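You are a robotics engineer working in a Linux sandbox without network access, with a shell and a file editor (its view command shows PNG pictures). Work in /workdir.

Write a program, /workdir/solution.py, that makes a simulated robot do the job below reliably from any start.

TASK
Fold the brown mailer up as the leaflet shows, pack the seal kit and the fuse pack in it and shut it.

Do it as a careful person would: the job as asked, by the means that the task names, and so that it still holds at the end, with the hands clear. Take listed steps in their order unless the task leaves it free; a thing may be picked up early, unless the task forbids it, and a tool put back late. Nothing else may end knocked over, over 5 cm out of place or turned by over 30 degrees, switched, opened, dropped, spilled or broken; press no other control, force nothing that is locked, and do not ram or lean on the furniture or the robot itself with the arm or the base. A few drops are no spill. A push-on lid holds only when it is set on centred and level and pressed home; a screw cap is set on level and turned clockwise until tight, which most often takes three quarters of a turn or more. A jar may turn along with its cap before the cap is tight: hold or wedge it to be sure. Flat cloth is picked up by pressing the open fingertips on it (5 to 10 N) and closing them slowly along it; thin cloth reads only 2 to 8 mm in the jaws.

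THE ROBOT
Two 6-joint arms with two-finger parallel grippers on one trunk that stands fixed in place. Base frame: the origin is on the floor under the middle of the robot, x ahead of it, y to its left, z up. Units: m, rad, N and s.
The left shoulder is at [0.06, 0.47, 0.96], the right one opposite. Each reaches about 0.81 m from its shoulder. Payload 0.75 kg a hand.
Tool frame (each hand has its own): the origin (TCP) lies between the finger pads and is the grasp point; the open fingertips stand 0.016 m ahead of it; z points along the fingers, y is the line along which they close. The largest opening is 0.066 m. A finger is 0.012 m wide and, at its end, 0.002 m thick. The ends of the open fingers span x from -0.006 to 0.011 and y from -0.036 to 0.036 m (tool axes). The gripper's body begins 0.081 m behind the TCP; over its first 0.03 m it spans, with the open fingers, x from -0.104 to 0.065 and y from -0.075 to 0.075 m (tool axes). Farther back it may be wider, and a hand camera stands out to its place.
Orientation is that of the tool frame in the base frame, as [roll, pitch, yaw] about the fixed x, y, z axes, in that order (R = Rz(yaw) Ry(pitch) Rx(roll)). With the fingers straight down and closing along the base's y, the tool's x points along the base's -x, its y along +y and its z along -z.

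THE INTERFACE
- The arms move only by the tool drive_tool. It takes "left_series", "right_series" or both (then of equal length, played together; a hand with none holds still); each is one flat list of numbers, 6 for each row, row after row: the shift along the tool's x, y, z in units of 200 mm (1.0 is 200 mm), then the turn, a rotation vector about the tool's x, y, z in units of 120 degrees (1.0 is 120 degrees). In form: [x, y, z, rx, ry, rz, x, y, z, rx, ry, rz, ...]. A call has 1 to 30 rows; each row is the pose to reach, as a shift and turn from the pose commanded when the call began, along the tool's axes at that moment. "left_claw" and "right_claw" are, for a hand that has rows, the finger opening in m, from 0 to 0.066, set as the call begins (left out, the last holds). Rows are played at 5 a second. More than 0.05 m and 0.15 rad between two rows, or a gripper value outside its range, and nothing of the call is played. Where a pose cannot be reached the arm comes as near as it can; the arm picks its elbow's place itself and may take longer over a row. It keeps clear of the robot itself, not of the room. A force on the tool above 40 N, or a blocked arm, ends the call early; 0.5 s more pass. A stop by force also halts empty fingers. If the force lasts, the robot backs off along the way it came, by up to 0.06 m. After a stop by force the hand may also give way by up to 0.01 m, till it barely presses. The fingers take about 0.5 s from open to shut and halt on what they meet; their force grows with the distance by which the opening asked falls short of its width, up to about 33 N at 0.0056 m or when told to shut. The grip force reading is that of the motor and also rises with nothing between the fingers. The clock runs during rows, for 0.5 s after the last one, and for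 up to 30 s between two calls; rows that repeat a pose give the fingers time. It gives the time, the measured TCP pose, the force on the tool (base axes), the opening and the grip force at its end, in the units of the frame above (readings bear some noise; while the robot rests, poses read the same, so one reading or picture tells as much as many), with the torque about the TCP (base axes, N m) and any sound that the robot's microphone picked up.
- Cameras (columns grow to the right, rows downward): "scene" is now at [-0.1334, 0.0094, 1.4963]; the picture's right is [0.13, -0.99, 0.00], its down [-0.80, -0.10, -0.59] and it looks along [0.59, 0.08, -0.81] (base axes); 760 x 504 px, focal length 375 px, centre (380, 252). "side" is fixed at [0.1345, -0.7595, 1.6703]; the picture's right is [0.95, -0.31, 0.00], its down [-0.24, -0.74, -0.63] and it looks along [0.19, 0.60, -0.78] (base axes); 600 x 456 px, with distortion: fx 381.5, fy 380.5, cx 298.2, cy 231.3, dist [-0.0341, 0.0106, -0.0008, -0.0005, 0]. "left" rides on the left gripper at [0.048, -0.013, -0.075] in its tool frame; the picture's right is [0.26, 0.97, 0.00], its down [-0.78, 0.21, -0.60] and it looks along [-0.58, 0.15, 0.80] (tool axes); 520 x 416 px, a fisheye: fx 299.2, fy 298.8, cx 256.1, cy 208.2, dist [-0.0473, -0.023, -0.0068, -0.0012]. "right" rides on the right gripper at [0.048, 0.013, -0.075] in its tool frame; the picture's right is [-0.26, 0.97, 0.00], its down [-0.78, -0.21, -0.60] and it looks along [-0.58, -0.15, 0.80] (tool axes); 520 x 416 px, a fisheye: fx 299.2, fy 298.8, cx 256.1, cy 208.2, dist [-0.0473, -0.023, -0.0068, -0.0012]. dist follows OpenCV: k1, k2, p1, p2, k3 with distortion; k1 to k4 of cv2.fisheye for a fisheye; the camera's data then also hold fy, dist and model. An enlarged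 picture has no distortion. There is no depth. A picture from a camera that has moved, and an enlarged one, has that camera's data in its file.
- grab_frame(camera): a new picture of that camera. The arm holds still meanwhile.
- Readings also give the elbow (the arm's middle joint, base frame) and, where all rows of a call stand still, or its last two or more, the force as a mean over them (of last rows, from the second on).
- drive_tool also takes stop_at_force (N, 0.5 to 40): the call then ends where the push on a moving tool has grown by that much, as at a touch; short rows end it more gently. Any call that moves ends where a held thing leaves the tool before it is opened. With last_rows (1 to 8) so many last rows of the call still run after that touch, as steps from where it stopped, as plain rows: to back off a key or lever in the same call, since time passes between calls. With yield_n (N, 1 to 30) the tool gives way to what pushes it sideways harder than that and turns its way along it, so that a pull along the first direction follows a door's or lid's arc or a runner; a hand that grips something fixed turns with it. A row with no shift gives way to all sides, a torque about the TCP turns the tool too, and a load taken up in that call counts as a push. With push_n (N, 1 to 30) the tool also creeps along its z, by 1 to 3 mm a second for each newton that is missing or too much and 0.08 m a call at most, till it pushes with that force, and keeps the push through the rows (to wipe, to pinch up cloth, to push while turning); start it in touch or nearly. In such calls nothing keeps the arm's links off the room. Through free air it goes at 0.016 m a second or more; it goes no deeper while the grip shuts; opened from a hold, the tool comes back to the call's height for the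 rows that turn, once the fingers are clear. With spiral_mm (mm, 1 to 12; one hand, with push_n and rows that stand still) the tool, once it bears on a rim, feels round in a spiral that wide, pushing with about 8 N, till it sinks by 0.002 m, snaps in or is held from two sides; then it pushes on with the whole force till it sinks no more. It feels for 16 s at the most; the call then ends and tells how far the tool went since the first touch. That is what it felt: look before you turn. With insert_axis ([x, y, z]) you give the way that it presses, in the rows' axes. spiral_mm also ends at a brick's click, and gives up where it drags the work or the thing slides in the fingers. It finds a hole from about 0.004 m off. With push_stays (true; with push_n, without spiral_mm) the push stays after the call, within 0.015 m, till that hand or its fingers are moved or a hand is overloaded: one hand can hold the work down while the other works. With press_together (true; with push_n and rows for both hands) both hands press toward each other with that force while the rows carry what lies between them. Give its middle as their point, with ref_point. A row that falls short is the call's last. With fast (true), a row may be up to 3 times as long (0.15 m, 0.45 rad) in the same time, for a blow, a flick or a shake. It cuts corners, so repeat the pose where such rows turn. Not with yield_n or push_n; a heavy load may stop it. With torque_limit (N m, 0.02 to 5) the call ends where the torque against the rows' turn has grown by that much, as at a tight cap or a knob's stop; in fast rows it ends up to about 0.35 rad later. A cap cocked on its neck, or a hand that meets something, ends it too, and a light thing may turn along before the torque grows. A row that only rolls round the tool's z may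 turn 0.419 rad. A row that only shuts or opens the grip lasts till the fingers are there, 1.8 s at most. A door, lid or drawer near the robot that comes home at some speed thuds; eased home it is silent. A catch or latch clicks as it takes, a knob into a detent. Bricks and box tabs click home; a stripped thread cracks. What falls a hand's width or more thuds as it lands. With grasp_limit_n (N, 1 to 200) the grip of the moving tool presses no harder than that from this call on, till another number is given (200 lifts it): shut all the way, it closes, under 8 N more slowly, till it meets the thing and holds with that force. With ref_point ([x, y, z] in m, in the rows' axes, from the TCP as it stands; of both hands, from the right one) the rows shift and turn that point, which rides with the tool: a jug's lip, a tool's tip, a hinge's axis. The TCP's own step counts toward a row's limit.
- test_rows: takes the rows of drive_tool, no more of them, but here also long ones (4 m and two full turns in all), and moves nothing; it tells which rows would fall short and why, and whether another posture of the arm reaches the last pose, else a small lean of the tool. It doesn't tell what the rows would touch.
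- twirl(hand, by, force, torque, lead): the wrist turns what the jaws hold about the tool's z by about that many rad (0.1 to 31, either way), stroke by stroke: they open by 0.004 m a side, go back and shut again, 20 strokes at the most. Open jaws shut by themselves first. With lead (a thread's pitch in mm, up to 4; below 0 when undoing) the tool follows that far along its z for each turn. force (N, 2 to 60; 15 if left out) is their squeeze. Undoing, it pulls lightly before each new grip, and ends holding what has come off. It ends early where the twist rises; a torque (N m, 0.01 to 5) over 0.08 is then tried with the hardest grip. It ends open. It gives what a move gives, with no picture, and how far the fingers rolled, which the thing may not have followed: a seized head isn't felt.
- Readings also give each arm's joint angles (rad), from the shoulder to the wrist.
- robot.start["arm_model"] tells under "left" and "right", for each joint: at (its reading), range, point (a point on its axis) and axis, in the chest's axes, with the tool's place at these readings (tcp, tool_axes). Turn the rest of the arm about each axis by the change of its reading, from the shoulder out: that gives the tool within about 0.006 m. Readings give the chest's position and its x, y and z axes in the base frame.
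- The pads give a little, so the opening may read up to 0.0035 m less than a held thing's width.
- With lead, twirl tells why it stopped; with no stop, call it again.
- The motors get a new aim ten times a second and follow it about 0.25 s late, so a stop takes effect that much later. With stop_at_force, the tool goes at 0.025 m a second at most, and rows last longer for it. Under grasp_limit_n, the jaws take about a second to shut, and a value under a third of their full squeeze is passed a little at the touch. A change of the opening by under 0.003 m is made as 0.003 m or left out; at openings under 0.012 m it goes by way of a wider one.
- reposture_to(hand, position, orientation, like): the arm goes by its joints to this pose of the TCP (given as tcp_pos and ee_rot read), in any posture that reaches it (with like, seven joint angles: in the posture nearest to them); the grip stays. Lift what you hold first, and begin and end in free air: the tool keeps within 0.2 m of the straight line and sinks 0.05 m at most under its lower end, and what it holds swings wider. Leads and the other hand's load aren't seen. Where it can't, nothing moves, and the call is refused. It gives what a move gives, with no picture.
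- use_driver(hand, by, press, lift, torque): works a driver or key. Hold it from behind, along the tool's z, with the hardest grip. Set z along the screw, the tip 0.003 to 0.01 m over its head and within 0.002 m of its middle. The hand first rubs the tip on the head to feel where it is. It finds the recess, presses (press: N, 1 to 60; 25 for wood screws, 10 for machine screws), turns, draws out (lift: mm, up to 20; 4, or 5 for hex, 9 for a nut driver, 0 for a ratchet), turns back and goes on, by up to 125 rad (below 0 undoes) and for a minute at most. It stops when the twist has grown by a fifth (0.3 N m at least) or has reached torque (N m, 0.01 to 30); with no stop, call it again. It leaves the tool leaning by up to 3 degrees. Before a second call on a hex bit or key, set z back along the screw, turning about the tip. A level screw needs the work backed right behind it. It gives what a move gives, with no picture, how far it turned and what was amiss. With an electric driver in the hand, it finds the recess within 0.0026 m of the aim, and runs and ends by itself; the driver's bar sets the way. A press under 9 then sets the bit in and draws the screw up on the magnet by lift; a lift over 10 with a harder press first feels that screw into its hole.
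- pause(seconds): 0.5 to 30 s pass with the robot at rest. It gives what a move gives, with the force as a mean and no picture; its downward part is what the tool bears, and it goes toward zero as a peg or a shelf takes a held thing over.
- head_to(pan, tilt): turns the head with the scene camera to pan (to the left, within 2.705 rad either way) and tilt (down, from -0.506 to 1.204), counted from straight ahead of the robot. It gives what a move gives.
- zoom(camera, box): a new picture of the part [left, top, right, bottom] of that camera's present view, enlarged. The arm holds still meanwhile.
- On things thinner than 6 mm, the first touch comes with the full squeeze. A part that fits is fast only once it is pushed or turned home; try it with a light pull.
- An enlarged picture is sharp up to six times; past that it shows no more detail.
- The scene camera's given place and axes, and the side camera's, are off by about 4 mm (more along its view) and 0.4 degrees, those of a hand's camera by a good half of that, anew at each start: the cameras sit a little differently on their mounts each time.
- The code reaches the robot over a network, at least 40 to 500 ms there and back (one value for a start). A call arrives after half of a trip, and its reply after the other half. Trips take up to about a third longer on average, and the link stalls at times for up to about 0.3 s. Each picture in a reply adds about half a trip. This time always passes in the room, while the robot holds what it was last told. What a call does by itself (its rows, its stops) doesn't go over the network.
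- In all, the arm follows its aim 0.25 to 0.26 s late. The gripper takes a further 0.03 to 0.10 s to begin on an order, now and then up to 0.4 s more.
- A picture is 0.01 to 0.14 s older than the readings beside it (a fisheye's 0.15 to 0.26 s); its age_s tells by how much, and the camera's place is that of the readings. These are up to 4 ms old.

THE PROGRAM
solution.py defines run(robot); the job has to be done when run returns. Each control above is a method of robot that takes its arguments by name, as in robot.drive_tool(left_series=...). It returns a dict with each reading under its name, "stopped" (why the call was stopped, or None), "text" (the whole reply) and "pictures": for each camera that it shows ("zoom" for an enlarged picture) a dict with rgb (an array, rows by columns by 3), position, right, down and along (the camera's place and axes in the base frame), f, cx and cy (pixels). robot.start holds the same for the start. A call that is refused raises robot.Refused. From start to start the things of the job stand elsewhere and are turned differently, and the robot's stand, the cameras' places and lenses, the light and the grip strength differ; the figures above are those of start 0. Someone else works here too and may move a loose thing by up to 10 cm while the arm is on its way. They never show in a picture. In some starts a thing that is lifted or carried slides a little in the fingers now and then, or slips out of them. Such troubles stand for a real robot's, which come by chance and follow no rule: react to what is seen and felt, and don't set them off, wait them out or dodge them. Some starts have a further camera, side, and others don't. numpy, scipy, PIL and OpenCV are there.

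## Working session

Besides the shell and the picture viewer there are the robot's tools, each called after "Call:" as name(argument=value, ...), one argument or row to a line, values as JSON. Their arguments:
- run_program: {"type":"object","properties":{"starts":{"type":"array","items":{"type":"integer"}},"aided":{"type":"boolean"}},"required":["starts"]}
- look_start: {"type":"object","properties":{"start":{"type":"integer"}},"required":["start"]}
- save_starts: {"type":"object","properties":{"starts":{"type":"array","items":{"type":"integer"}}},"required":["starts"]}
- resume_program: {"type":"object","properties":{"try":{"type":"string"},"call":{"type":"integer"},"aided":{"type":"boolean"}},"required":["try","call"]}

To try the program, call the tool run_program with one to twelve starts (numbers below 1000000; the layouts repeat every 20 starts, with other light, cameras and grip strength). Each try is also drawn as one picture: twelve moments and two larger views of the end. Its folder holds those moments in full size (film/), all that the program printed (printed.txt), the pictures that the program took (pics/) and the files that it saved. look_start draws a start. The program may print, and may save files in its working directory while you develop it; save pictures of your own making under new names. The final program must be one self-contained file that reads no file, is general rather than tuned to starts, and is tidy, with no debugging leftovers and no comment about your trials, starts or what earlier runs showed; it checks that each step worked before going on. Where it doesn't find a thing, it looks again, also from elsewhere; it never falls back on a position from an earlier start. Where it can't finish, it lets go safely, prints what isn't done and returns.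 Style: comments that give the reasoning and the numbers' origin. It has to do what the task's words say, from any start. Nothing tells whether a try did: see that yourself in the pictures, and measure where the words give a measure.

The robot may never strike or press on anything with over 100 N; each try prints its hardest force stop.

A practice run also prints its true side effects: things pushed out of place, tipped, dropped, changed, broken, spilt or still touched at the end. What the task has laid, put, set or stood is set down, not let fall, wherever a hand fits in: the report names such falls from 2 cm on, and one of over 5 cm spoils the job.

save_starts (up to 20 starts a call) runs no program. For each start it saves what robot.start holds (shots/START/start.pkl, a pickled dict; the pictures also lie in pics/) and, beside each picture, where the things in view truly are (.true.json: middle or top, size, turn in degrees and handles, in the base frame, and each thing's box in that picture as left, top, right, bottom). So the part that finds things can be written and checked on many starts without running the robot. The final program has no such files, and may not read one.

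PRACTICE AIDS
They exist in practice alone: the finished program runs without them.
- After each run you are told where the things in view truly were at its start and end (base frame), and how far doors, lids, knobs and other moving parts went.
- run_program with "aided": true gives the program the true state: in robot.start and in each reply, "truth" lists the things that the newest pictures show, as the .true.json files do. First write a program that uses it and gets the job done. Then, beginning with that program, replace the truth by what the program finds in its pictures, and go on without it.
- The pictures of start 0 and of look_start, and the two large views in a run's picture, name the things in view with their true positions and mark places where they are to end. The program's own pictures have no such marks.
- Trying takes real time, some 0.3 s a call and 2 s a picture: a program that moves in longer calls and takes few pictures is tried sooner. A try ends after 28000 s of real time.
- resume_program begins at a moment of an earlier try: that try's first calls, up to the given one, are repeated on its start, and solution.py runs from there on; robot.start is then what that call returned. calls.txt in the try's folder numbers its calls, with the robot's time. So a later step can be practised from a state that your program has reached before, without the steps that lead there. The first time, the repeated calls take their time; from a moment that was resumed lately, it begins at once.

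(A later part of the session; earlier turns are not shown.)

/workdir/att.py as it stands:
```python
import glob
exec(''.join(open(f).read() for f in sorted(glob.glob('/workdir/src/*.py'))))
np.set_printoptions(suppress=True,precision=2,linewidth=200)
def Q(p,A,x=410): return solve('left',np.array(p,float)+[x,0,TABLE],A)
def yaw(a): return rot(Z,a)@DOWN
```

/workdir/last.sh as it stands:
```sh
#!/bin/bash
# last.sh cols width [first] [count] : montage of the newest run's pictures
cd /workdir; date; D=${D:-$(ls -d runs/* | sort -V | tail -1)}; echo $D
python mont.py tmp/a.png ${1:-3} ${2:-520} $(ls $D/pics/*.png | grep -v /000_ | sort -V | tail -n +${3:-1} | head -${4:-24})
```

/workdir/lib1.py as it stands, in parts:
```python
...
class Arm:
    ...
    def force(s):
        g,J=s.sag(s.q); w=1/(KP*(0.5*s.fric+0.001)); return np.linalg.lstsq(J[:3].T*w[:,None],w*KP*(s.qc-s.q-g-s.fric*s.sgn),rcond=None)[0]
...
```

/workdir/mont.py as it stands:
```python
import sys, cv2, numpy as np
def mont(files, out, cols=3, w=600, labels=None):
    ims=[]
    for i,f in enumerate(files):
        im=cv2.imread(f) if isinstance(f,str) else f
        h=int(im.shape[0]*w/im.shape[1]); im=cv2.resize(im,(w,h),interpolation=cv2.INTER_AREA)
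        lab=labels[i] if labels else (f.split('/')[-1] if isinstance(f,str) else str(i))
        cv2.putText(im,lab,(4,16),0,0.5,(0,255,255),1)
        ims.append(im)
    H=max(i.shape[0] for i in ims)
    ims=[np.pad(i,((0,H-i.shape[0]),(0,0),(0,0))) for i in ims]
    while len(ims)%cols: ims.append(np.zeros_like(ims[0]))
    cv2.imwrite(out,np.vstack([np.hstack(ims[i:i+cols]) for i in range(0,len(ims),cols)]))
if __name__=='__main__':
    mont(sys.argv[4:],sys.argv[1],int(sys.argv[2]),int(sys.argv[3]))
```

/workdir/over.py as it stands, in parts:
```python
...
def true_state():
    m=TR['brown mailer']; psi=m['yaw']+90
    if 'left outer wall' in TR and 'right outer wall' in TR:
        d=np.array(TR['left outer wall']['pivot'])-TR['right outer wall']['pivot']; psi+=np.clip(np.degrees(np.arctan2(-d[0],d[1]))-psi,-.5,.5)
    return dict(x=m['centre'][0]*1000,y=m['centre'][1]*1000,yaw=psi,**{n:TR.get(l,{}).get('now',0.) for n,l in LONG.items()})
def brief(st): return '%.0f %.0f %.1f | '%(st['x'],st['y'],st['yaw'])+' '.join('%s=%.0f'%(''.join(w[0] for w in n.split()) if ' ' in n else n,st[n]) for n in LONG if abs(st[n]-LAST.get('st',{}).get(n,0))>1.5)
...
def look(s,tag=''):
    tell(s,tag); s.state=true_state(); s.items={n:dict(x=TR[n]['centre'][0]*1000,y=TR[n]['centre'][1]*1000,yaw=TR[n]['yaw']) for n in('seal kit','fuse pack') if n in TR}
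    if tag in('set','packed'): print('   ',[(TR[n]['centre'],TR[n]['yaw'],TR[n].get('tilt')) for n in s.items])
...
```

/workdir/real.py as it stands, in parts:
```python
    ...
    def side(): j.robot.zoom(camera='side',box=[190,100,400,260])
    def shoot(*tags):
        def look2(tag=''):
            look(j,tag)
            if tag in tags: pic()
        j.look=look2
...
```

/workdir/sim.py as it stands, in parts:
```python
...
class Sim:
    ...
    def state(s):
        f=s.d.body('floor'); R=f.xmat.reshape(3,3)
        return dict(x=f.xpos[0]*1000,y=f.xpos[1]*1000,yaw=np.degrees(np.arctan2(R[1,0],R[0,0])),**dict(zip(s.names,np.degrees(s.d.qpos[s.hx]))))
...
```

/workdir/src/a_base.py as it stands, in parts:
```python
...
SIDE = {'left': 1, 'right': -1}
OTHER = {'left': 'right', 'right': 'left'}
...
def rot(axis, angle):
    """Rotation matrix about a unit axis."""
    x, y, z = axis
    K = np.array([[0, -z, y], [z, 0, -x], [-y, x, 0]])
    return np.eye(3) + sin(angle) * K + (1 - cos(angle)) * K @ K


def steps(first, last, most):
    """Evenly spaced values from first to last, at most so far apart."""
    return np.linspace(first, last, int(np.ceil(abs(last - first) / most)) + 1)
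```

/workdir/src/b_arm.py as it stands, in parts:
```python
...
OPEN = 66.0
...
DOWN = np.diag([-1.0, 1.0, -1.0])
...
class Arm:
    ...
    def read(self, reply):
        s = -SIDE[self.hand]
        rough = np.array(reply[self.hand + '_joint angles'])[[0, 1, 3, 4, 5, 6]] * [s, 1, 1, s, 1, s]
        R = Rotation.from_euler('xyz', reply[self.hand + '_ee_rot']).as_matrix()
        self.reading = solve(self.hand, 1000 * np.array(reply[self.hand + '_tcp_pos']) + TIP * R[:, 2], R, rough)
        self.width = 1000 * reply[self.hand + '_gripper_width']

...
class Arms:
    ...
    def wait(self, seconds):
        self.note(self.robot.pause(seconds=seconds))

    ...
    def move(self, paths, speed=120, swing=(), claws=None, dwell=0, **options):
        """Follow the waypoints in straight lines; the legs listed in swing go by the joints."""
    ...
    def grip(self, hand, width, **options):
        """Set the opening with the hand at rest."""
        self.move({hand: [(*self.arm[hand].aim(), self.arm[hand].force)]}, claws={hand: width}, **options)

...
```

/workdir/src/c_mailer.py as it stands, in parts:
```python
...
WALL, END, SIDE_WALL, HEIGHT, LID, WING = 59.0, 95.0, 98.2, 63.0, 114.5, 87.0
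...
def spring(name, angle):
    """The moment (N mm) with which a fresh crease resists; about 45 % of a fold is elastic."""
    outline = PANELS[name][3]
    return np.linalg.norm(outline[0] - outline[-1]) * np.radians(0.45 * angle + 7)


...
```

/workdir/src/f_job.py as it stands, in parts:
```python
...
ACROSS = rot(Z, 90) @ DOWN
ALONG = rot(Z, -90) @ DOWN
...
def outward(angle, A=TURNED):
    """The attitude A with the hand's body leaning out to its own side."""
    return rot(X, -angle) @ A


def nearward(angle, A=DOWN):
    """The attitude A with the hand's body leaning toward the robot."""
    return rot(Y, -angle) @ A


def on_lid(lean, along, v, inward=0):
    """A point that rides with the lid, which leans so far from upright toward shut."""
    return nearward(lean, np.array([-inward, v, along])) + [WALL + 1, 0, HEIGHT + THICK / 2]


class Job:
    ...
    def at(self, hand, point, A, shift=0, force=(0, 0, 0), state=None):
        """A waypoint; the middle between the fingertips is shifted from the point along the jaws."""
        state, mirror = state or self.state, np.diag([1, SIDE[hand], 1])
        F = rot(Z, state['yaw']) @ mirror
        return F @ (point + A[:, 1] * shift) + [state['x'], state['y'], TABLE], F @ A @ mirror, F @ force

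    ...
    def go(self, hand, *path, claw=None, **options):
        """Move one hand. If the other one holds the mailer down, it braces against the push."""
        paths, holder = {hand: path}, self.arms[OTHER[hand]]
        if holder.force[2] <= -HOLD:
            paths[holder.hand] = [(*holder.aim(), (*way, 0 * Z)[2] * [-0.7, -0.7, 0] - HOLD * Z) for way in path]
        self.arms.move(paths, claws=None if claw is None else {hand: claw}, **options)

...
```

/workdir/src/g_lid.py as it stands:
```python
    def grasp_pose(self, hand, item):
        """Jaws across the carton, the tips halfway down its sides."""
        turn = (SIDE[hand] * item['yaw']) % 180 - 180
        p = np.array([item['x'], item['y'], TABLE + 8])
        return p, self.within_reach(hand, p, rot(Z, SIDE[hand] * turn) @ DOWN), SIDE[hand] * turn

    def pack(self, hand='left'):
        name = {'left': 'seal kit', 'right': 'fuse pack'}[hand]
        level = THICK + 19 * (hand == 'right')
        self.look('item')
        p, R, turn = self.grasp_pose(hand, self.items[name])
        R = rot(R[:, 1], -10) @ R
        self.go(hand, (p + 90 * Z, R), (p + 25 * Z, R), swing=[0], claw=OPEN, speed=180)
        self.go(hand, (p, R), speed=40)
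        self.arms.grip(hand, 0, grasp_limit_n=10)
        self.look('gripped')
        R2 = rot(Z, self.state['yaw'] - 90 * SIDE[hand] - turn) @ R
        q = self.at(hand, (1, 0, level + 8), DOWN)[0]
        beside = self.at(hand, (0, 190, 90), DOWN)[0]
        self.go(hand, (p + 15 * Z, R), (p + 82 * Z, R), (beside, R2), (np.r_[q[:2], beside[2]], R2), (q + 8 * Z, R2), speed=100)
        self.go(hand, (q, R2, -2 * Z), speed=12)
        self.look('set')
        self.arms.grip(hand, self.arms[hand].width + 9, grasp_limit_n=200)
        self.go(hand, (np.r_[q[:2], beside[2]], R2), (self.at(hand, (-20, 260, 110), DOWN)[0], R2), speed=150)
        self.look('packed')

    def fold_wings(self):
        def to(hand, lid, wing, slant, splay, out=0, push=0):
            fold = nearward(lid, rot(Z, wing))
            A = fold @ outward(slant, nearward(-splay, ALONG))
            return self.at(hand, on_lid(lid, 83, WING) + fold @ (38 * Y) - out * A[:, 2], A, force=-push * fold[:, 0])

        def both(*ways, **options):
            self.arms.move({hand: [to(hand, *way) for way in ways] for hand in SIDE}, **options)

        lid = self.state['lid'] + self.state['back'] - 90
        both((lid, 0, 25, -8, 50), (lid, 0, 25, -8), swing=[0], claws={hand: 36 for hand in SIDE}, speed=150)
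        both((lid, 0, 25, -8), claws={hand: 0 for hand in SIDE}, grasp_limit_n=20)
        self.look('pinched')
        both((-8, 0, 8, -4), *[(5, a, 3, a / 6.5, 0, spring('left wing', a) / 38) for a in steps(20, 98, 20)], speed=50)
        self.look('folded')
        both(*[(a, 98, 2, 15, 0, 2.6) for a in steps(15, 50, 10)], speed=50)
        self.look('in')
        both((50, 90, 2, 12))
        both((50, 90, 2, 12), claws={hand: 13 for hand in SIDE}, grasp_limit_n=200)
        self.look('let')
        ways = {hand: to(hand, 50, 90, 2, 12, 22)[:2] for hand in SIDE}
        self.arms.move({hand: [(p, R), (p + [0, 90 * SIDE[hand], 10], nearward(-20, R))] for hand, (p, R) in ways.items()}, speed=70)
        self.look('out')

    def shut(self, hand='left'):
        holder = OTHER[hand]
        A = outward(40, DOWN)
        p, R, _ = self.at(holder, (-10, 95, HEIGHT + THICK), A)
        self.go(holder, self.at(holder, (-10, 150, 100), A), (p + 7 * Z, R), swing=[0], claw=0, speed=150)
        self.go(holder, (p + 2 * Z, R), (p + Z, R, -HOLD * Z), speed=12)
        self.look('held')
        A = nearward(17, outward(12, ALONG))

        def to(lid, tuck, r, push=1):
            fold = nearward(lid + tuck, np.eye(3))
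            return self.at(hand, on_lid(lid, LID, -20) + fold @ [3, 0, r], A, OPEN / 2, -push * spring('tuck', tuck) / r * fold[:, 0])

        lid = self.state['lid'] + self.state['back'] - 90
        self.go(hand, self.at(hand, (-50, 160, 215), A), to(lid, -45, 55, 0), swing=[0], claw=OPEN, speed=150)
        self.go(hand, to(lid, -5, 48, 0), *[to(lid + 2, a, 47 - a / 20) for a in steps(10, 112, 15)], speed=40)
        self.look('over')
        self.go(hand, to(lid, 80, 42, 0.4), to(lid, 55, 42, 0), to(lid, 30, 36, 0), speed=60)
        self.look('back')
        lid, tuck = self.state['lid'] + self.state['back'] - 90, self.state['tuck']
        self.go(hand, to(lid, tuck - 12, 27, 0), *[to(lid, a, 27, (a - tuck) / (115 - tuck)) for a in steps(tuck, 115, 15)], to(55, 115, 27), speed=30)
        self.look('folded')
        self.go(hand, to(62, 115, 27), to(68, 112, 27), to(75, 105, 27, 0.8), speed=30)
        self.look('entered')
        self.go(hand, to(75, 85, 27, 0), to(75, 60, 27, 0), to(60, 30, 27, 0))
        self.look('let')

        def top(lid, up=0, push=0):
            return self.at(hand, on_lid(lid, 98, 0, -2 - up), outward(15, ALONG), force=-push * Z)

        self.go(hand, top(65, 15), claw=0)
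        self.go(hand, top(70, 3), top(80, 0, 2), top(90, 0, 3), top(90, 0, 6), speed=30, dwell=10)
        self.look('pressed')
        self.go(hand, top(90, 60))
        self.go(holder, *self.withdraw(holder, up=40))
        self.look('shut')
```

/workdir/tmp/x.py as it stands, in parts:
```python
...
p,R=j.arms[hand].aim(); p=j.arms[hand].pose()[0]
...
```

View /workdir/tmp/a.png

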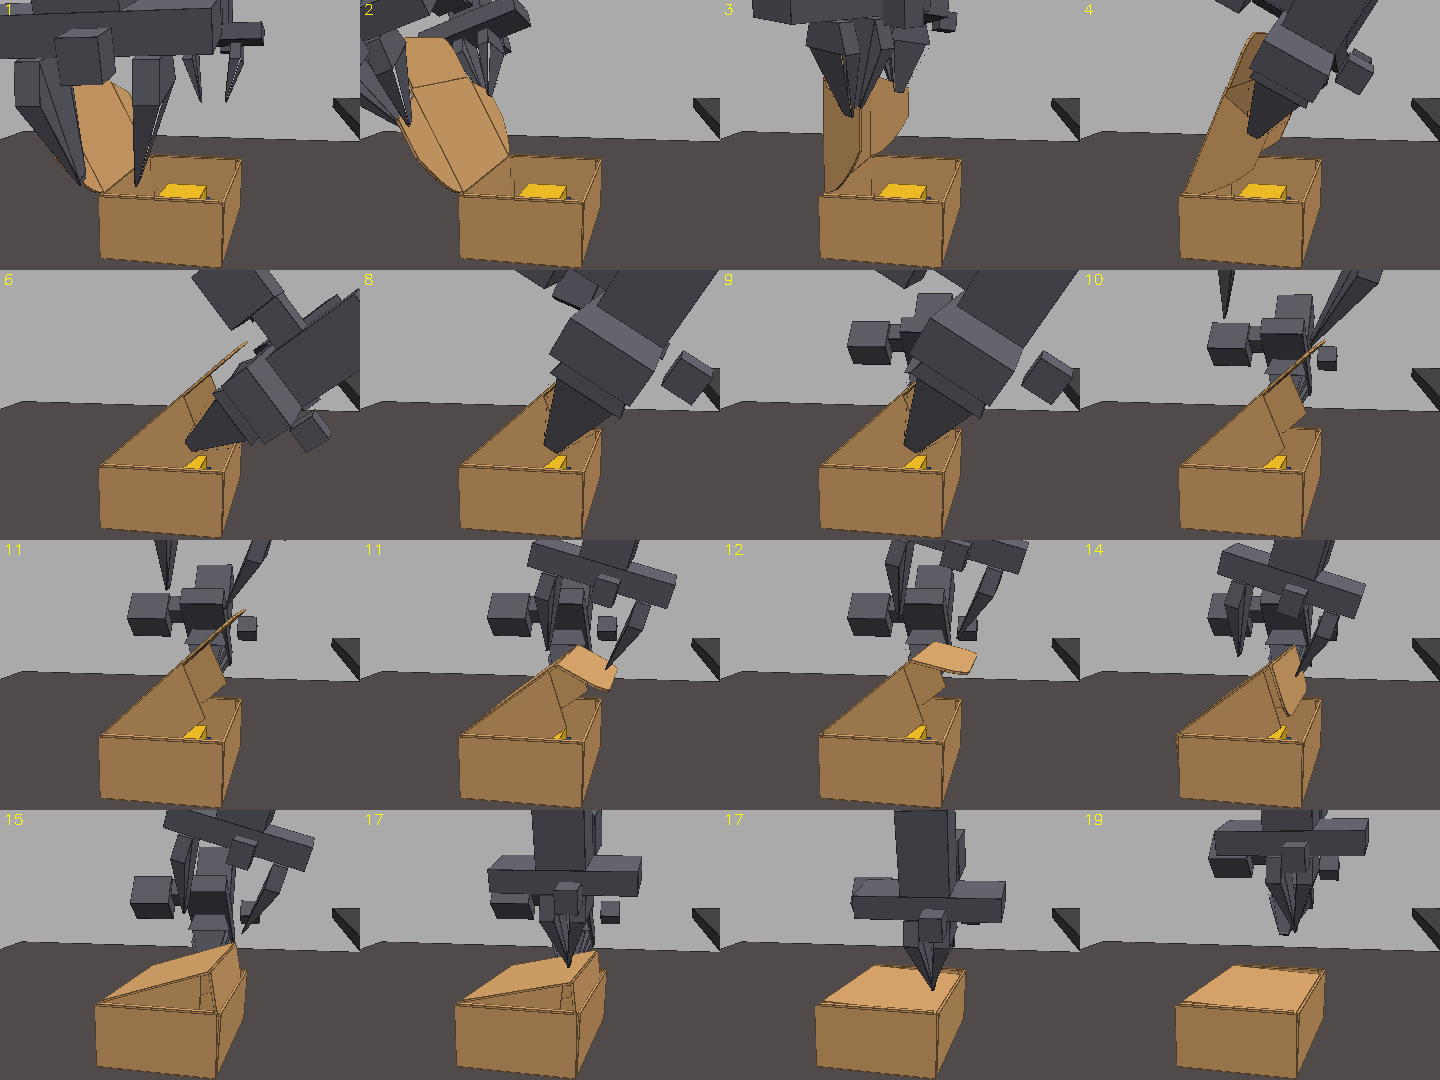

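```bash
cd /workdir && python - <<'E'
s=open('src/g_lid.py').read()
s=s.replace("turn = (SIDE[hand] * item['yaw']) % 180 - 180","turn = (SIDE[hand] * item['yaw'] + 60) % 180 - 60").replace("rot(R[:, 1], -10)","rot(R[:, 1], 10)").replace("self.state['yaw'] - 90 * SIDE[hand] - turn","self.state['yaw'] + 90 * SIDE[hand] - turn")
s=s[:s.index("    def shut")]+'''    def shut(self, hand='left'):
        holder = OTHER[hand]
        stop = self.at(holder, (WALL + 19, 0, 44), outward(35, DOWN))[:2]
        self.go(holder, self.at(holder, (60, 170, 110), outward(35, DOWN)), self.at(holder, (95, 60, 90), outward(35, DOWN)), (stop[0] + 12 * X, stop[1]), stop, swing=[0], claw=0, speed=150)
        self.look('held')
        A = nearward(17, outward(12, ALONG))

        def to(lid, tuck, r, push=1):
            fold = nearward(lid + tuck, np.eye(3))
            return self.at(hand, on_lid(lid, LID, 10) + fold @ [3, 0, r], A, OPEN / 2, -push * spring('tuck', tuck + 20) / r * fold[:, 0])

        def press(*path, **options):
            self.arms.move({hand: path, holder: [(*stop, force * [-0.9, -0.9, 0] * (force[0] > 0)) for _, _, force in path]}, **options)

        lid = self.state['lid'] + self.state['back'] - 90
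        self.go(hand, self.at(hand, (-50, 160, 215), A), to(lid, -45, 55, 0), swing=[0], claw=OPEN, speed=150)
        press(to(lid, -5, 48, 0), *[to(lid + 2, a, np.interp(a, [0, 70], [47, 37])) for a in steps(10, 55, 15)], speed=40)
        self.look('half')
        press(*[to(lid + 2, a, 37) for a in steps(70, 115, 15)], to(55, 115, 37), speed=40)
        self.look('over')
        press(to(62, 115, 37), to(70, 112, 37), speed=30)
        self.look('entered')
        press(to(70, 100, 35, 0.3), to(70, 85, 30, 0), to(70, 60, 30, 0), to(55, 30, 30, 0), speed=50)
        self.look('let')

        def top(lid, up=0, push=0):
            return self.at(hand, on_lid(lid, 98, 10, -2 - up), outward(15, ALONG), force=-push * Z)

        self.go(holder, (stop[0] + 12 * X, stop[1]), self.at(holder, (95, 60, 90), outward(35, DOWN)), self.at(holder, (60, 220, 110), outward(35, DOWN)))
        self.go(hand, top(62, 15), claw=0)
        self.go(hand, top(70, 3), top(80, 0, 2), top(90, 0, 3), top(90, 0, 6), speed=30, dwell=10)
        self.look('pressed')
        self.go(hand, top(90, 60), self.at(hand, (0, 240, 130), outward(15, ALONG)))
        self.look('shut')
'''
open('src/g_lid.py','w').write(s)
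E
python loc.py 6 box pack:left pack:right fold_wings shut | cut -c1-150;  python loc.py 6 pack:right fold_wings shut finger=1.0 | cut -c1-150 | tail -9
```

```text
0 193s begin 404 2 -1.2 | front=89 back=89 lid=-22 lfe=90 lbe=90 lo=90 lt=90 li=90 rfe=90 rbe=90 ro=90 rt=90 ri=90  w 0 0 e 0 0
0 193s item 404 2 -1.2 |   w 0 0 e 0 0
3 198s gripped 404 2 -1.2 |   w 52 0 e 0 0
   touch 4 lid/L:rail=0mm
   touch 5 lid/L:rail=1N
5 206s set 404 2 -1.2 | lid=-26  w 52 0 e 1 1
    [([0.404, 0.002, 0.752], np.float64(88.7), 0), ([0.5, -0.23, 0.749], np.float64(-88.0), 0)]
   touch 6 lid/L:rail=0.6N
   touch 7 lid/L:rail=0.6N
7 211s packed 404 2 -1.2 |   w 61 0 e 0 1
    [([0.404, 0.002, 0.752], np.float64(88.7), 0), ([0.5, -0.23, 0.749], np.float64(-88.0), 0)]
7 211s item 404 2 -1.2 |   w 61 0 e 0 1
10 216s gripped 404 2 -1.2 |   w 61 48 e 0 1
12 224s set 404 2 -1.2 | lid=-25  w 61 48 e 0 1
    [([0.404, 0.002, 0.752], np.float64(88.7), 0), ([0.404, 0.001, 0.771], np.float64(-91.1), 0)]
   touch 13 lid/R:rail=5mm
   touch 14 lid/R:rail=5mm
14 228s packed 404 2 -1.2 |   w 61 57 e 1 0
    [([0.404, 0.002, 0.752], np.float64(88.7), 0), ([0.404, 0.001, 0.771], np.float64(-91.1), 0)]
16 233s pinched 404 2 -1.2 |   w 3 3 e 0 0
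17 238s folded 402 2 -1.2 | back=91 lid=2 lw=98 rw=98  w 4 4 e 2 2
18 241s in 402 2 -1.2 | lid=49  w 4 4 e 2 2
20 244s let 402 2 -1.2 | lw=87 rw=87  w 13 13 e 0 0
21 247s out 402 2 -1.2 |   w 13 13 e 0 0
22 251s held 402 2 -1.2 |   w 13 0 e 0 1
   touch 23 lid/R:fish=6mm
   touch 24 lid/R:fish=5mm
24 259s half 402 2 -1.2 | lid=54 tuck=45  w 66 0 e 5 1
25 261s over 404 3 -3.2 | tuck=114  w 66 0 e 5 4
26 263s entered 404 3 -3.2 | lid=62 tuck=117  w 66 0 e 7 4
27 266s let 405 3 -3.8 | tuck=61  w 66 0 e 0 4
30 277s pressed 405 3 -3.8 | front=91 lid=87 tuck=48  w 0 0 e 5 0
31 280s shut 405 3 -3.8 | front=89 tuck=52  w 0 0 e 0 0
real 10s
   touch 9 lid/R:fish=6mm
   touch 10 lid/R:fish=6mm
10 259s half 403 2 -1.5 | tuck=55  w 66 0 e 7 1
11 261s over 405 3 -3.2 | tuck=117  w 66 0 e 7 2
12 263s entered 405 3 -3.2 | lid=63 tuck=119  w 66 0 e 8 3
13 266s let 405 3 -3.2 | front=87 tuck=100  w 66 0 e 0 3
16 277s pressed 405 3 -3.2 | front=89 lid=92 tuck=88  w 0 0 e 4 0
17 280s shut 404 4 -3.2 |   w 0 0 e 0 0
real 5s
```

```bash
cd /workdir && python - <<'E'
s=open('src/g_lid.py').read()
s=s.replace("def to(lid, tuck, r, push=1):","def to(lid, tuck, r, push=1, drag=0):").replace("/ r * fold[:, 0])","/ r * fold[:, 0] + drag * fold[:, 2])")
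s=s.replace("np.interp(a, [0, 70], [47, 37])) for a","np.interp(a, [0, 70], [47, 34]), 1, -1) for a").replace("press(*[to(lid + 2, a, 37) for a in steps(70, 115, 15)], to(55, 115, 37), speed=40)","press(*[to(lid + 2, a, 34) for a in steps(70, 113, 15)], to(55, 113, 34, 1, 2), speed=40)")
s=s.replace("press(to(62, 115, 37), to(70, 112, 37), speed=30)","press(to(63, 113, 34, 1, 2.5), to(68, 109, 34, 0.85, 2.2), to(74, 104, 34, 0.75, 2), speed=30)")
open('src/g_lid.py','w').write(s)
E
python loc.py 6 fold_wings shut | cut -c1-150 | tail -8
cat > tmp/x.py <<'E'
shoot('packed','in','out','over','entered','shut')
j.pack('left'); j.pack('right'); j.fold_wings(); j.shut()
j.arms.wait(10); side(); j.look('end')
E
python real.py tmp/x.py
```

```text
   touch 3 lid/R:fish=5mm
3 259s half 402 2 -1.2 | lid=58 tuck=22  w 66 0 e 3 1
4 261s over 395 4 -1.8 | lid=66 tuck=7  w 66 0 e 24 13
5 264s entered 392 5 -1.8 | lid=88 tuck=4  w 66 0 e 27 17
6 267s let 392 5 -1.8 |   w 66 0 e 0 5
9 277s pressed 392 5 -1.8 | tuck=0  w 0 0 e 2 0
10 281s shut 392 5 -1.8 |   w 0 0 e 0 0
real 5s
```

Call:
resume_program(
  try="049_start6",
  call=194,
  aided=true,
)

```text
start 6: the program ran to its end; ended at 490 s after 34 calls; force stops 1, the hardest at 47 N; side effects: spares mailer lid is still touched; spares mailer flap is still touched; picture: runs/050_start6/film.png
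truly, at the start (base frame, m): brown mailer middle [0.343, -0.005, 0.741], turned -83.0 degrees; seal kit middle [0.539, 0.279, 0.749], turned 55.0 degrees; brown mailer inside top [0.347, -0.004, 0.743], turned -83.0 degrees; fuse pack middle [0.5, -0.23, 0.749], turned -88.0 degrees; brown mailer left outer wall middle [0.327, 0.124, 0.741], turned to -0.0 degrees (shut 90.0, open 0.0); brown mailer left wall top middle [0.323, 0.159, 0.741], turned to 0.0 degrees (shut 90.0, open 0.0); brown mailer left inner wall middle [0.318, 0.193, 0.741], turned to 0.0 degrees (shut 90.0, open 0.0); brown mailer left back ear middle [0.416, 0.126, 0.741], turned to 0.0 degrees (shut 90.0, open 0.0); brown mailer left front ear middle [0.239, 0.104, 0.741], turned to -0.0 degrees (shut 90.0, open 0.0); brown mailer back wall middle [0.433, 0.006, 0.741], turned to -0.0 degrees (shut 90.0, open 0.0); brown mailer front wall middle [0.253, -0.016, 0.741], turned to 0.0 degrees (shut 90.0, open 0.0); brown mailer left lid wing middle [0.508, 0.127, 0.741], turned to 0.0 degrees (shut 90.0, open 0.0); brown mailer lid middle [0.521, 0.017, 0.741], turned to -0.0 degrees (shut 90.0, open 0.0); brown mailer right outer wall middle [0.359, -0.134, 0.741], turned to -0.0 degrees (shut 90.0, open 0.0); brown mailer right back ear middle [0.446, -0.114, 0.741], turned to 0.0 degrees (shut 90.0, open 0.0); brown mailer right front ear middle [0.269, -0.136, 0.741], turned to -0.0 degrees (shut 90.0, open 0.0)
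truly, at the end (base frame, m): brown mailer middle [0.385, 0.009, 0.744], turned -106.0 degrees; seal kit middle [0.383, 0.007, 0.755], turned 75.0 degrees; brown mailer inside top [0.389, 0.008, 0.745], turned -106.0 degrees; fuse pack middle [0.388, 0.009, 0.773], turned -104.0 degrees; brown mailer back wall middle [0.443, -0.008, 0.773], turned to 90.3 degrees (shut 90.0, open 0.0); brown mailer lid middle [0.428, -0.003, 0.86], turned to 18.6 degrees (shut 90.0, open 0.0); brown mailer tuck flap middle [0.389, 0.008, 0.929], turned to 42.2 degrees (shut 90.0, open 0.0); brown mailer left lid wing middle [0.435, 0.095, 0.854], turned to 67.5 degrees (shut 90.0, open 0.0); brown mailer left wall top middle [0.414, 0.1, 0.807], turned to 86.3 degrees (shut 90.0, open 0.0); brown mailer right lid wing middle [0.381, -0.089, 0.854], turned to 68.8 degrees (shut 90.0, open 0.0); brown mailer left inner wall middle [0.412, 0.097, 0.776], turned to 93.1 degrees (shut 90.0, open 0.0); brown mailer front wall middle [0.329, 0.025, 0.778], turned to 89.4 degrees (shut 90.0, open 0.0); brown mailer left outer wall middle [0.414, 0.103, 0.776], turned to 89.5 degrees (shut 90.0, open 0.0); brown mailer right back ear middle [0.391, -0.092, 0.773], turned to 89.5 degrees (shut 90.0, open 0.0); brown mailer right wall top middle [0.361, -0.083, 0.807], turned to 86.2 degrees (shut 90.0, open 0.0); brown mailer right inner wall middle [0.361, -0.079, 0.776], turned to 93.1 degrees (shut 90.0, open 0.0)
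truly, parts that move: brown mailer left outer wall turns from 90 (shut) to 0 (open) degrees: -0 at the start, -0 to 89.6 on the way, 89.5 at the end; brown mailer left wall top turns from 90 (shut) to 0 (open) degrees: 0 at the start, 0 to 86.3 on the way, 86.3 at the end; brown mailer left inner wall turns from 90 (shut) to 0 (open) degrees: 0 at the start, 0 to 98.9 on the way, 93.1 at the end; brown mailer left back ear turns from 90 (shut) to 0 (open) degrees: 0 at the start, 0 to 89.5 on the way, 89.5 at the end; brown mailer left front ear turns from 90 (shut) to 0 (open) degrees: -0 at the start, -0 to -0 on the way, -0 at the end; brown mailer back wall turns from 90 (shut) to 0 (open) degrees: -0 at the start, -0 to 91.2 on the way, 90.3 at the end; brown mailer front wall turns from 90 (shut) to 0 (open) degrees: 0 at the start, 0 to 89.4 on the way, 89.4 at the end; brown mailer left lid wing turns from 90 (shut) to 0 (open) degrees: 0 at the start, -1 to 98.8 on the way, 67.5 at the end
0 407s begin 412 1 -0.3 | front=89 lbe=90 lo=90 lt=80 li=99 rfe=90 rbe=90 ro=90 rt=80 ri=100  w 0 0 e 0 0
3 411s item 412 1 -0.3 | lid=-22  w 0 0 e 1 0
6 418s gripped 412 1 -0.3 | back=89  w 51 0 e 1 1
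8 426s set 412 1 -0.3 |   w 51 0 e 4 1
    [([0.407, -0.001, 0.753], 89.0, 0), ([0.5, -0.23, 0.749], -88.0, 0)]
10 431s packed 411 1 -0.3 |   w 60 0 e 2 1
    [([0.406, -0.001, 0.752], 89.0, 0), ([0.5, -0.23, 0.749], -88.0, 0)]
11 431s item 411 1 -0.3 |   w 60 0 e 2 1
14 439s gripped 411 1 -0.3 |   w 60 47 e 1 1
16 446s set 411 1 -0.3 |   w 60 47 e 1 3
    [([0.406, -0.001, 0.752], 89.0, 0), ([0.409, 0.002, 0.771], -90.0, 0)]
18 451s packed 411 1 -0.3 |   w 60 56 e 1 2
    [([0.406, -0.001, 0.752], 89.0, 0), ([0.41, 0.002, 0.771], -90.0, 0)]
21 458s pinched 411 1 -0.3 |   w 3 3 e 1 2
22 463s folded 408 0 -0.3 | lid=-2 lw=97 rw=98  w 5 5 e 5 3
23 466s in 408 1 -0.5 | lid=44 lw=99  w 5 5 e 3 6
26 468s let 409 1 -1.2 | lw=78 rw=78  w 13 13 e 2 4
27 471s out 409 1 -1.2 | lid=19  w 13 13 e 2 3
29 475s held 409 1 -1.2 | back=91 lid=22 lw=80 rw=80 tilt 1 w 13 0 e 2 16
31 483s half 400 3 -14.5 | lid=14 lw=65 rw=66  w 66 0 e 5 11
32 487s over 385 9 -15.5 | lid=16 tuck=14 lt=82 li=97 rt=82 ri=98  w 66 0 e 44 18
STOP 34 stopped in row 9 (left hand): the force on the tool passed its limit at 47 N (the readings
FAILED stopped in row 9 (left hand): the force on the tool passed its limit at 47 N (the readings are from after the stop); the commanded pose is now the measured one
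```

```bash
cd /workdir && ./last.sh 2 760 2 3
```

```text
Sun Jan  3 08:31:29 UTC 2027
runs/050_start6
```

View /workdir/tmp/a.png

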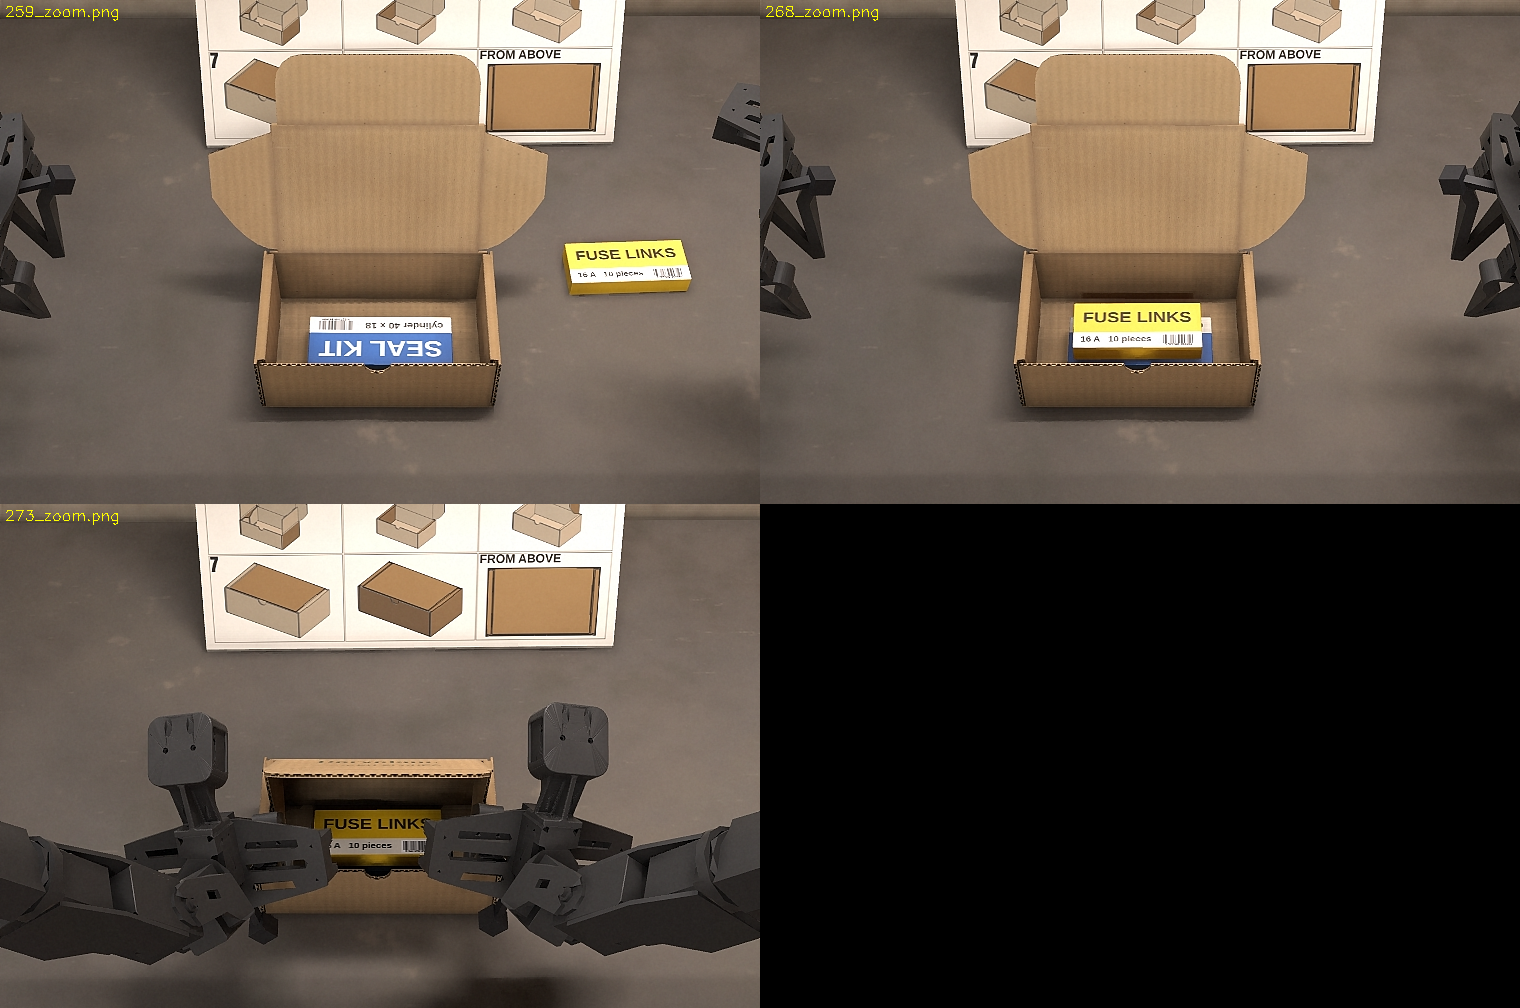

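```bash
cd /workdir
cp src/g_lid.py tmp/g_lid_v2.py && python - <<'E'
s=open('src/g_lid.py').read()
s=s[:s.index("    def fold_wings")]+'''    def on_wing(self, hand, lid, wing, slant, splay, out=0, push=0, shut=0):
        fold = nearward(lid, rot(Z, wing))
        A = fold @ outward(slant, nearward(-splay, ALONG))
        return self.at(hand, on_lid(lid, 83, WING) + fold @ (38 * Y) - out * A[:, 2], A, force=-push * fold[:, 0] - nearward(lid, shut * X))

    def fold_wings(self):
        def both(*ways, **options):
            self.arms.move({hand: [self.on_wing(hand, *way) for way in ways] for hand in SIDE}, **options)

        lid = self.state['lid'] + self.state['back'] - 90
        both((lid, 0, 25, -8, 50), (lid, 0, 25, -8), swing=[0], claws={hand: 36 for hand in SIDE}, speed=150)
        both((lid, 0, 25, -8), claws={hand: 0 for hand in SIDE})
        self.look('pinched')
        both((-8, 0, 8, -4), *[(5, a, 3, a / 6.5, 0, spring('left wing', a) / 38, 0.5) for a in steps(20, 96, 20)], speed=50)
        self.look('folded')
        both(*[(a, 96, 2, 15, 0, 2.4, 1) for a in steps(15, 55, 10)], (54, 89, 2, 10, 0, 0, 0.5), speed=50)
        self.look('in')

    def leave_wing(self, hand):
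        self.arms.grip(hand, 13)
        p, R, _ = self.on_wing(hand, 54, 89, 2, 10, 24)
        self.go(hand, (p, R), (p + [0, 110 * SIDE[hand], 10], nearward(-20, R)), speed=90)
        self.look('out')

    def shut(self, hand='left', most=112):
        holder = OTHER[hand]
        most = float(most)

        def to(lid, tuck, out=0, shut=0):
            A = nearward(lid + tuck, rot(Z, -tuck / 9) @ outward(108, ACROSS))
            return self.at(hand, on_lid(lid, LID, 70) + nearward(lid + min(tuck, 105), 25 * Z) - out * A[:, 2], A, force=-nearward(lid, shut * X))

        self.leave_wing(hand)
        lid = self.state['lid'] + self.state['back'] - 90
        self.go(hand, to(lid, 0, 90), to(lid, 0), swing=[0], claw=40, speed=150)
        self.arms.grip(hand, 0)
        self.look('pinched')
        self.leave_wing(holder)
        stop = self.at(holder, (WALL + 16, 0, 44), outward(35, DOWN))[:2]
        self.go(holder, self.at(holder, (60, 200, 110), outward(35, DOWN)), self.at(holder, (95, 60, 90), outward(35, DOWN)), (stop[0] + 12 * X, stop[1]), stop, swing=[0], claw=0, speed=150)
        self.look('held')
        self.go(hand, *[to(52, a) for a in steps(15, most, 20)], speed=60)
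        self.look('over')
        self.go(hand, to(58, most, 0, 1), speed=30)
        self.look('near')
        self.go(hand, to(65, most, 0, 1.5), to(73, most - 4, 0, 2), speed=30)
        self.look('entered')
        self.go(hand, to(73, 100, 0, 1), speed=30)
        self.arms.grip(hand, 12)
        self.go(hand, to(73, 100, 50), (to(73, 100, 70)[0] + 60 * Z, to(73, 100)[1]), speed=60)
        self.look('let')

        def top(lid, up=0, push=0):
            return self.at(hand, on_lid(lid, 98, 10, -2 - up), outward(15, ACROSS), force=-push * Z)

        self.go(holder, (stop[0] + 12 * X, stop[1]), self.at(holder, (95, 60, 90), outward(35, DOWN)), self.at(holder, (60, 220, 110), outward(35, DOWN)))
        self.go(hand, top(62, 35), claw=0, swing=[0])
        self.go(hand, top(70, 3), top(80, 0, 2), top(90, 0, 3), top(90, 0, 6), speed=30, dwell=10)
        self.look('pressed')
        self.go(hand, top(90, 60), self.at(hand, (0, 240, 130), outward(15, ACROSS)))
        self.look('shut')
'''
open('src/g_lid.py','w').write(s)
E
python loc.py 6 pack:right fold_wings shut -v 140,25,420,4,70,12,90 | cut -c1-150
```

```text
0 228s begin 404 2 -1.2 | front=89 back=89 lid=-24 lfe=90 lbe=90 lo=90 lt=90 li=90 rfe=90 rbe=90 ro=90 rt=90 ri=90  w 61 57 e 0 0
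2 233s pinched 404 2 -1.2 |   w 3 3 e 0 0
3 238s folded 402 2 -1.2 | back=91 lid=2 lw=96 rw=96  w 4 4 e 2 2
4 242s in 402 2 -1.2 | lid=54 lw=89 rw=88  w 3 3 e 1 1
6 246s out 402 2 -1.2 |   w 13 3 e 0 1
   touch 7 table/L:d405=86.4N
8 252s pinched 402 2 -1.2 |   w 3 3 e 0 1
10 256s out 402 2 -1.2 |   w 3 13 e 0 0
11 260s held 402 2 -1.2 | lid=52  w 3 0 e 1 3
12 265s over 401 2 -0.9 | tuck=106  w 3 0 e 2 3
13 266s near 401 2 -0.9 | lid=58 tilt 1 w 3 0 e 3 2
   WARN 14 {'left limit q6'}
14 268s entered 401 2 -0.9 | lid=73 tuck=102 tilt 1 w 3 0 e 3 2
17 274s let 400 5 -2.3 | front=87 back=88 lid=75 tuck=96  w 12 0 e 0 3
20 288s pressed 400 5 -2.3 | front=89 back=91 lid=92 tuck=87  w 0 0 e 4 0
21 292s shut 400 5 -2.3 |   w 0 0 e 0 1
real 8s
```

```bash
cd /workdir && cat > tmp/q.py <<'E'
from att import *
for lean in (95,108,120):
 for sp in (0,12,20):
  print(lean,sp,*[Q(on_lid(lid, LID, 70) + nearward(lid + min(tuck, 105), 25 * Z),nearward(lid + tuck, rot(Z, -tuck*sp/108) @ outward(lean, ACROSS)))[3:] for lid,tuck in((54,0),(54,60),(65,112),(73,104))])
print(nearward(180, rot(Z, -12) @ outward(108, ACROSS)))
E
python -c "exec(open('tmp/q.py').read())"
```

```text
95 0 [-2.02  1.43  0.57] [-1.98  1.36  1.62] [-2.06  1.31  2.79] [-2.07  1.33  2.82]
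95 12 [-2.02  1.43  0.57] [-1.99  1.23  1.58] [-2.39  1.29  2.92] [-2.38  1.32  2.94]
95 20 [-2.02  1.43  0.57] [-2.    1.13  1.55] [-2.63  1.29  3.  ] [-2.6   1.33  3.01]
108 0 [-1.87  1.62  0.51] [-1.68  1.35  1.41] [-1.93  1.05  2.63] [-1.96  1.06  2.68]
108 12 [-1.87  1.62  0.51] [-1.67  1.23  1.34] [-2.29  0.97  2.79] [-2.29  1.    2.82]
108 20 [-1.87  1.62  0.51] [-1.65  1.15  1.29] [-2.55  0.94  2.89] [-2.53  0.98  2.91]
120 0 [-1.79  1.79  0.44] [-1.44  1.41  1.22] [-1.73  0.83  2.39] [-1.77  0.83  2.45]
120 12 [-1.79  1.79  0.44] [-1.41  1.31  1.13] [-2.08  0.69  2.55] [-2.11  0.72  2.6 ]
120 20 [-1.79  1.79  0.44] [-1.38  1.25  1.06] [-2.38  0.62  2.69] [-2.37  0.66  2.72]
[[-0.06  0.98  0.2 ]
 [ 0.3   0.21 -0.93]
 [-0.95 -0.   -0.31]]
```

```bash
cd /workdir && python - <<'E'
s=open('src/g_lid.py').read()
s=s.replace("outward(108, ACROSS)","outward(100 + tuck / 8, ACROSS)")
s=s.replace("self.go(hand, to(lid, 0, 90), to(lid, 0), swing=[0], claw=40, speed=150)","self.go(hand, self.at(hand, (-40, 200, 130), outward(40, DOWN)), to(lid, 0, 90), to(lid, 0), swing=[0, 1], claw=40, speed=150)")
open('src/g_lid.py','w').write(s)
E
python loc.py 6 fold_wings shut | cut -c1-150
cat > tmp/x.py <<'E'
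shoot('near','entered','let','shut')
j.fold_wings(); j.shut()
j.arms.wait(10); side(); j.look('end')
E
python real.py stay=050:18 tmp/x.py
```

```text
0 242s begin 402 2 -1.2 | front=89 back=90 lid=54 lfe=90 lbe=90 lw=89 lo=90 lt=90 li=90 rfe=90 rbe=90 rw=88 ro=90 rt=90 ri=90  w 3 3 e 0 0
2 246s out 402 2 -1.2 |   w 13 3 e 0 1
4 251s pinched 402 2 -1.2 |   w 3 3 e 0 1
6 255s out 402 2 -1.2 |   w 3 13 e 0 0
7 260s held 402 2 -1.2 |   w 3 0 e 0 3
8 265s over 402 2 -1.8 | tuck=104 tilt 1 w 4 0 e 3 3
9 266s near 403 2 -2.0 | lid=58 tilt 1 w 4 0 e 3 3
10 268s entered 403 1 -2.3 | lid=73 tuck=101  w 3 0 e 4 3
13 273s let 400 7 -4.4 | front=87 back=87 lid=76 tuck=96  w 12 0 e 0 4
16 288s pressed 399 7 -4.4 | front=89 back=91 lid=92 tuck=88  w 0 0 e 4 0
17 291s shut 399 7 -4.4 |   w 0 0 e 0 1
real 8s
resume at call 212 (less trailing pictures)
```

Call:
resume_program(
  try="050_start6",
  call=212,
  aided=true,
)

```text
start 6: the program ran to its end; ended at 453 s after 1 calls; force stops 0; side effects: none; picture: runs/051_start6/film.png
truly, at the start (base frame, m): brown mailer middle [0.343, -0.005, 0.741], turned -83.0 degrees; seal kit middle [0.539, 0.279, 0.749], turned 55.0 degrees; brown mailer inside top [0.347, -0.004, 0.743], turned -83.0 degrees; fuse pack middle [0.5, -0.23, 0.749], turned -88.0 degrees; brown mailer left outer wall middle [0.327, 0.124, 0.741], turned to -0.0 degrees (shut 90.0, open 0.0); brown mailer left wall top middle [0.323, 0.159, 0.741], turned to 0.0 degrees (shut 90.0, open 0.0); brown mailer left inner wall middle [0.318, 0.193, 0.741], turned to 0.0 degrees (shut 90.0, open 0.0); brown mailer left back ear middle [0.416, 0.126, 0.741], turned to 0.0 degrees (shut 90.0, open 0.0); brown mailer left front ear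 middle [0.239, 0.104, 0.741], turned to -0.0 degrees (shut 90.0, open 0.0); brown mailer back wall middle [0.433, 0.006, 0.741], turned to -0.0 degrees (shut 90.0, open 0.0); brown mailer front wall middle [0.253, -0.016, 0.741], turned to 0.0 degrees (shut 90.0, open 0.0); brown mailer left lid wing middle [0.508, 0.127, 0.741], turned to 0.0 degrees (shut 90.0, open 0.0); brown mailer lid middle [0.521, 0.017, 0.741], turned to -0.0 degrees (shut 90.0, open 0.0); brown mailer right outer wall middle [0.359, -0.134, 0.741], turned to -0.0 degrees (shut 90.0, open 0.0); brown mailer right back ear middle [0.446, -0.114, 0.741], turned to 0.0 degrees (shut 90.0, open 0.0); brown mailer right front ear middle [0.269, -0.136, 0.741], turned to -0.0 degrees (shut 90.0, open 0.0)
truly, at the end (base frame, m): brown mailer middle [0.411, 0.001, 0.741], turned -90.0 degrees; seal kit middle [0.406, -0.001, 0.752], turned 89.0 degrees; brown mailer inside top [0.415, 0.001, 0.743], turned -90.0 degrees; fuse pack middle [0.41, 0.002, 0.771], turned -90.0 degrees; brown mailer right wall top middle [0.41, -0.094, 0.805], turned to 79.5 degrees (shut 90.0, open 0.0); brown mailer left wall top middle [0.411, 0.096, 0.805], turned to 80.3 degrees (shut 90.0, open 0.0); brown mailer right lid wing middle [0.493, -0.11, 0.858], turned to -0.5 degrees (shut 90.0, open 0.0); brown mailer left lid wing middle [0.495, 0.111, 0.858], turned to -1.0 degrees (shut 90.0, open 0.0); brown mailer right outer wall middle [0.41, -0.097, 0.773], turned to 89.7 degrees (shut 90.0, open 0.0); brown mailer left outer wall middle [0.411, 0.1, 0.773], turned to 89.6 degrees (shut 90.0, open 0.0); brown mailer right inner wall middle [0.41, -0.09, 0.775], turned to 99.7 degrees (shut 90.0, open 0.0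); brown mailer left inner wall middle [0.411, 0.093, 0.775], turned to 98.9 degrees (shut 90.0, open 0.0); brown mailer right back ear middle [0.443, -0.094, 0.772], turned to 89.8 degrees (shut 90.0, open 0.0); brown mailer lid middle [0.493, 0.001, 0.857], turned to -22.6 degrees (shut 90.0, open 0.0); brown mailer front wall middle [0.351, 0.002, 0.773], turned to 89.1 degrees (shut 90.0, open 0.0); brown mailer back wall middle [0.47, 0.001, 0.773], turned to 89.1 degrees (shut 90.0, open 0.0)
truly, parts that move: brown mailer left outer wall turns from 90 (shut) to 0 (open) degrees: -0 at the start, -0 to 89.6 on the way, 89.6 at the end; brown mailer left wall top turns from 90 (shut) to 0 (open) degrees: 0 at the start, 0 to 80.3 on the way, 80.3 at the end; brown mailer left inner wall turns from 90 (shut) to 0 (open) degrees: 0 at the start, 0 to 98.9 on the way, 98.9 at the end; brown mailer left back ear turns from 90 (shut) to 0 (open) degrees: 0 at the start, 0 to 89.5 on the way, 89.5 at the end; brown mailer left front ear turns from 90 (shut) to 0 (open) degrees: -0 at the start, -0 to -0 on the way, -0 at the end; brown mailer back wall turns from 90 (shut) to 0 (open) degrees: -0 at the start, -0 to 89.1 on the way, 89.1 at the end; brown mailer front wall turns from 90 (shut) to 0 (open) degrees: 0 at the start, 0 to 89.3 on the way, 89.1 at the end; brown mailer left lid wing turns from 90 (shut) to 0 (open) degrees: 0 at the start, -1 to 0 on the way, -1 at the end
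0 451s begin 411 1 -0.3 | front=89 lid=-23 lbe=90 lo=90 lt=80 li=99 rbe=90 ro=90 rt=80 ri=100  w 60 56 e 0 0
FAILED a pose is out of the left arm's reach(0, array([-0.36,  1.22,  0.75, -1.07,  1.96, -0.61]))
```

```bash
cd /workdir && sed -i "s/\*\*{n:TR.get(l,{}).get('now',0.) for n,l in LONG.items()}/**{n:TR.get(l,{}).get('now',89. if n in('back','front') and TR.get('left outer wall',{}).get('now',0)>80 else 0.) for n,l in LONG.items()}/" over.py && python real.py stay=050:18 tmp/x.py
```

```text
resume at call 212 (less trailing pictures)
```

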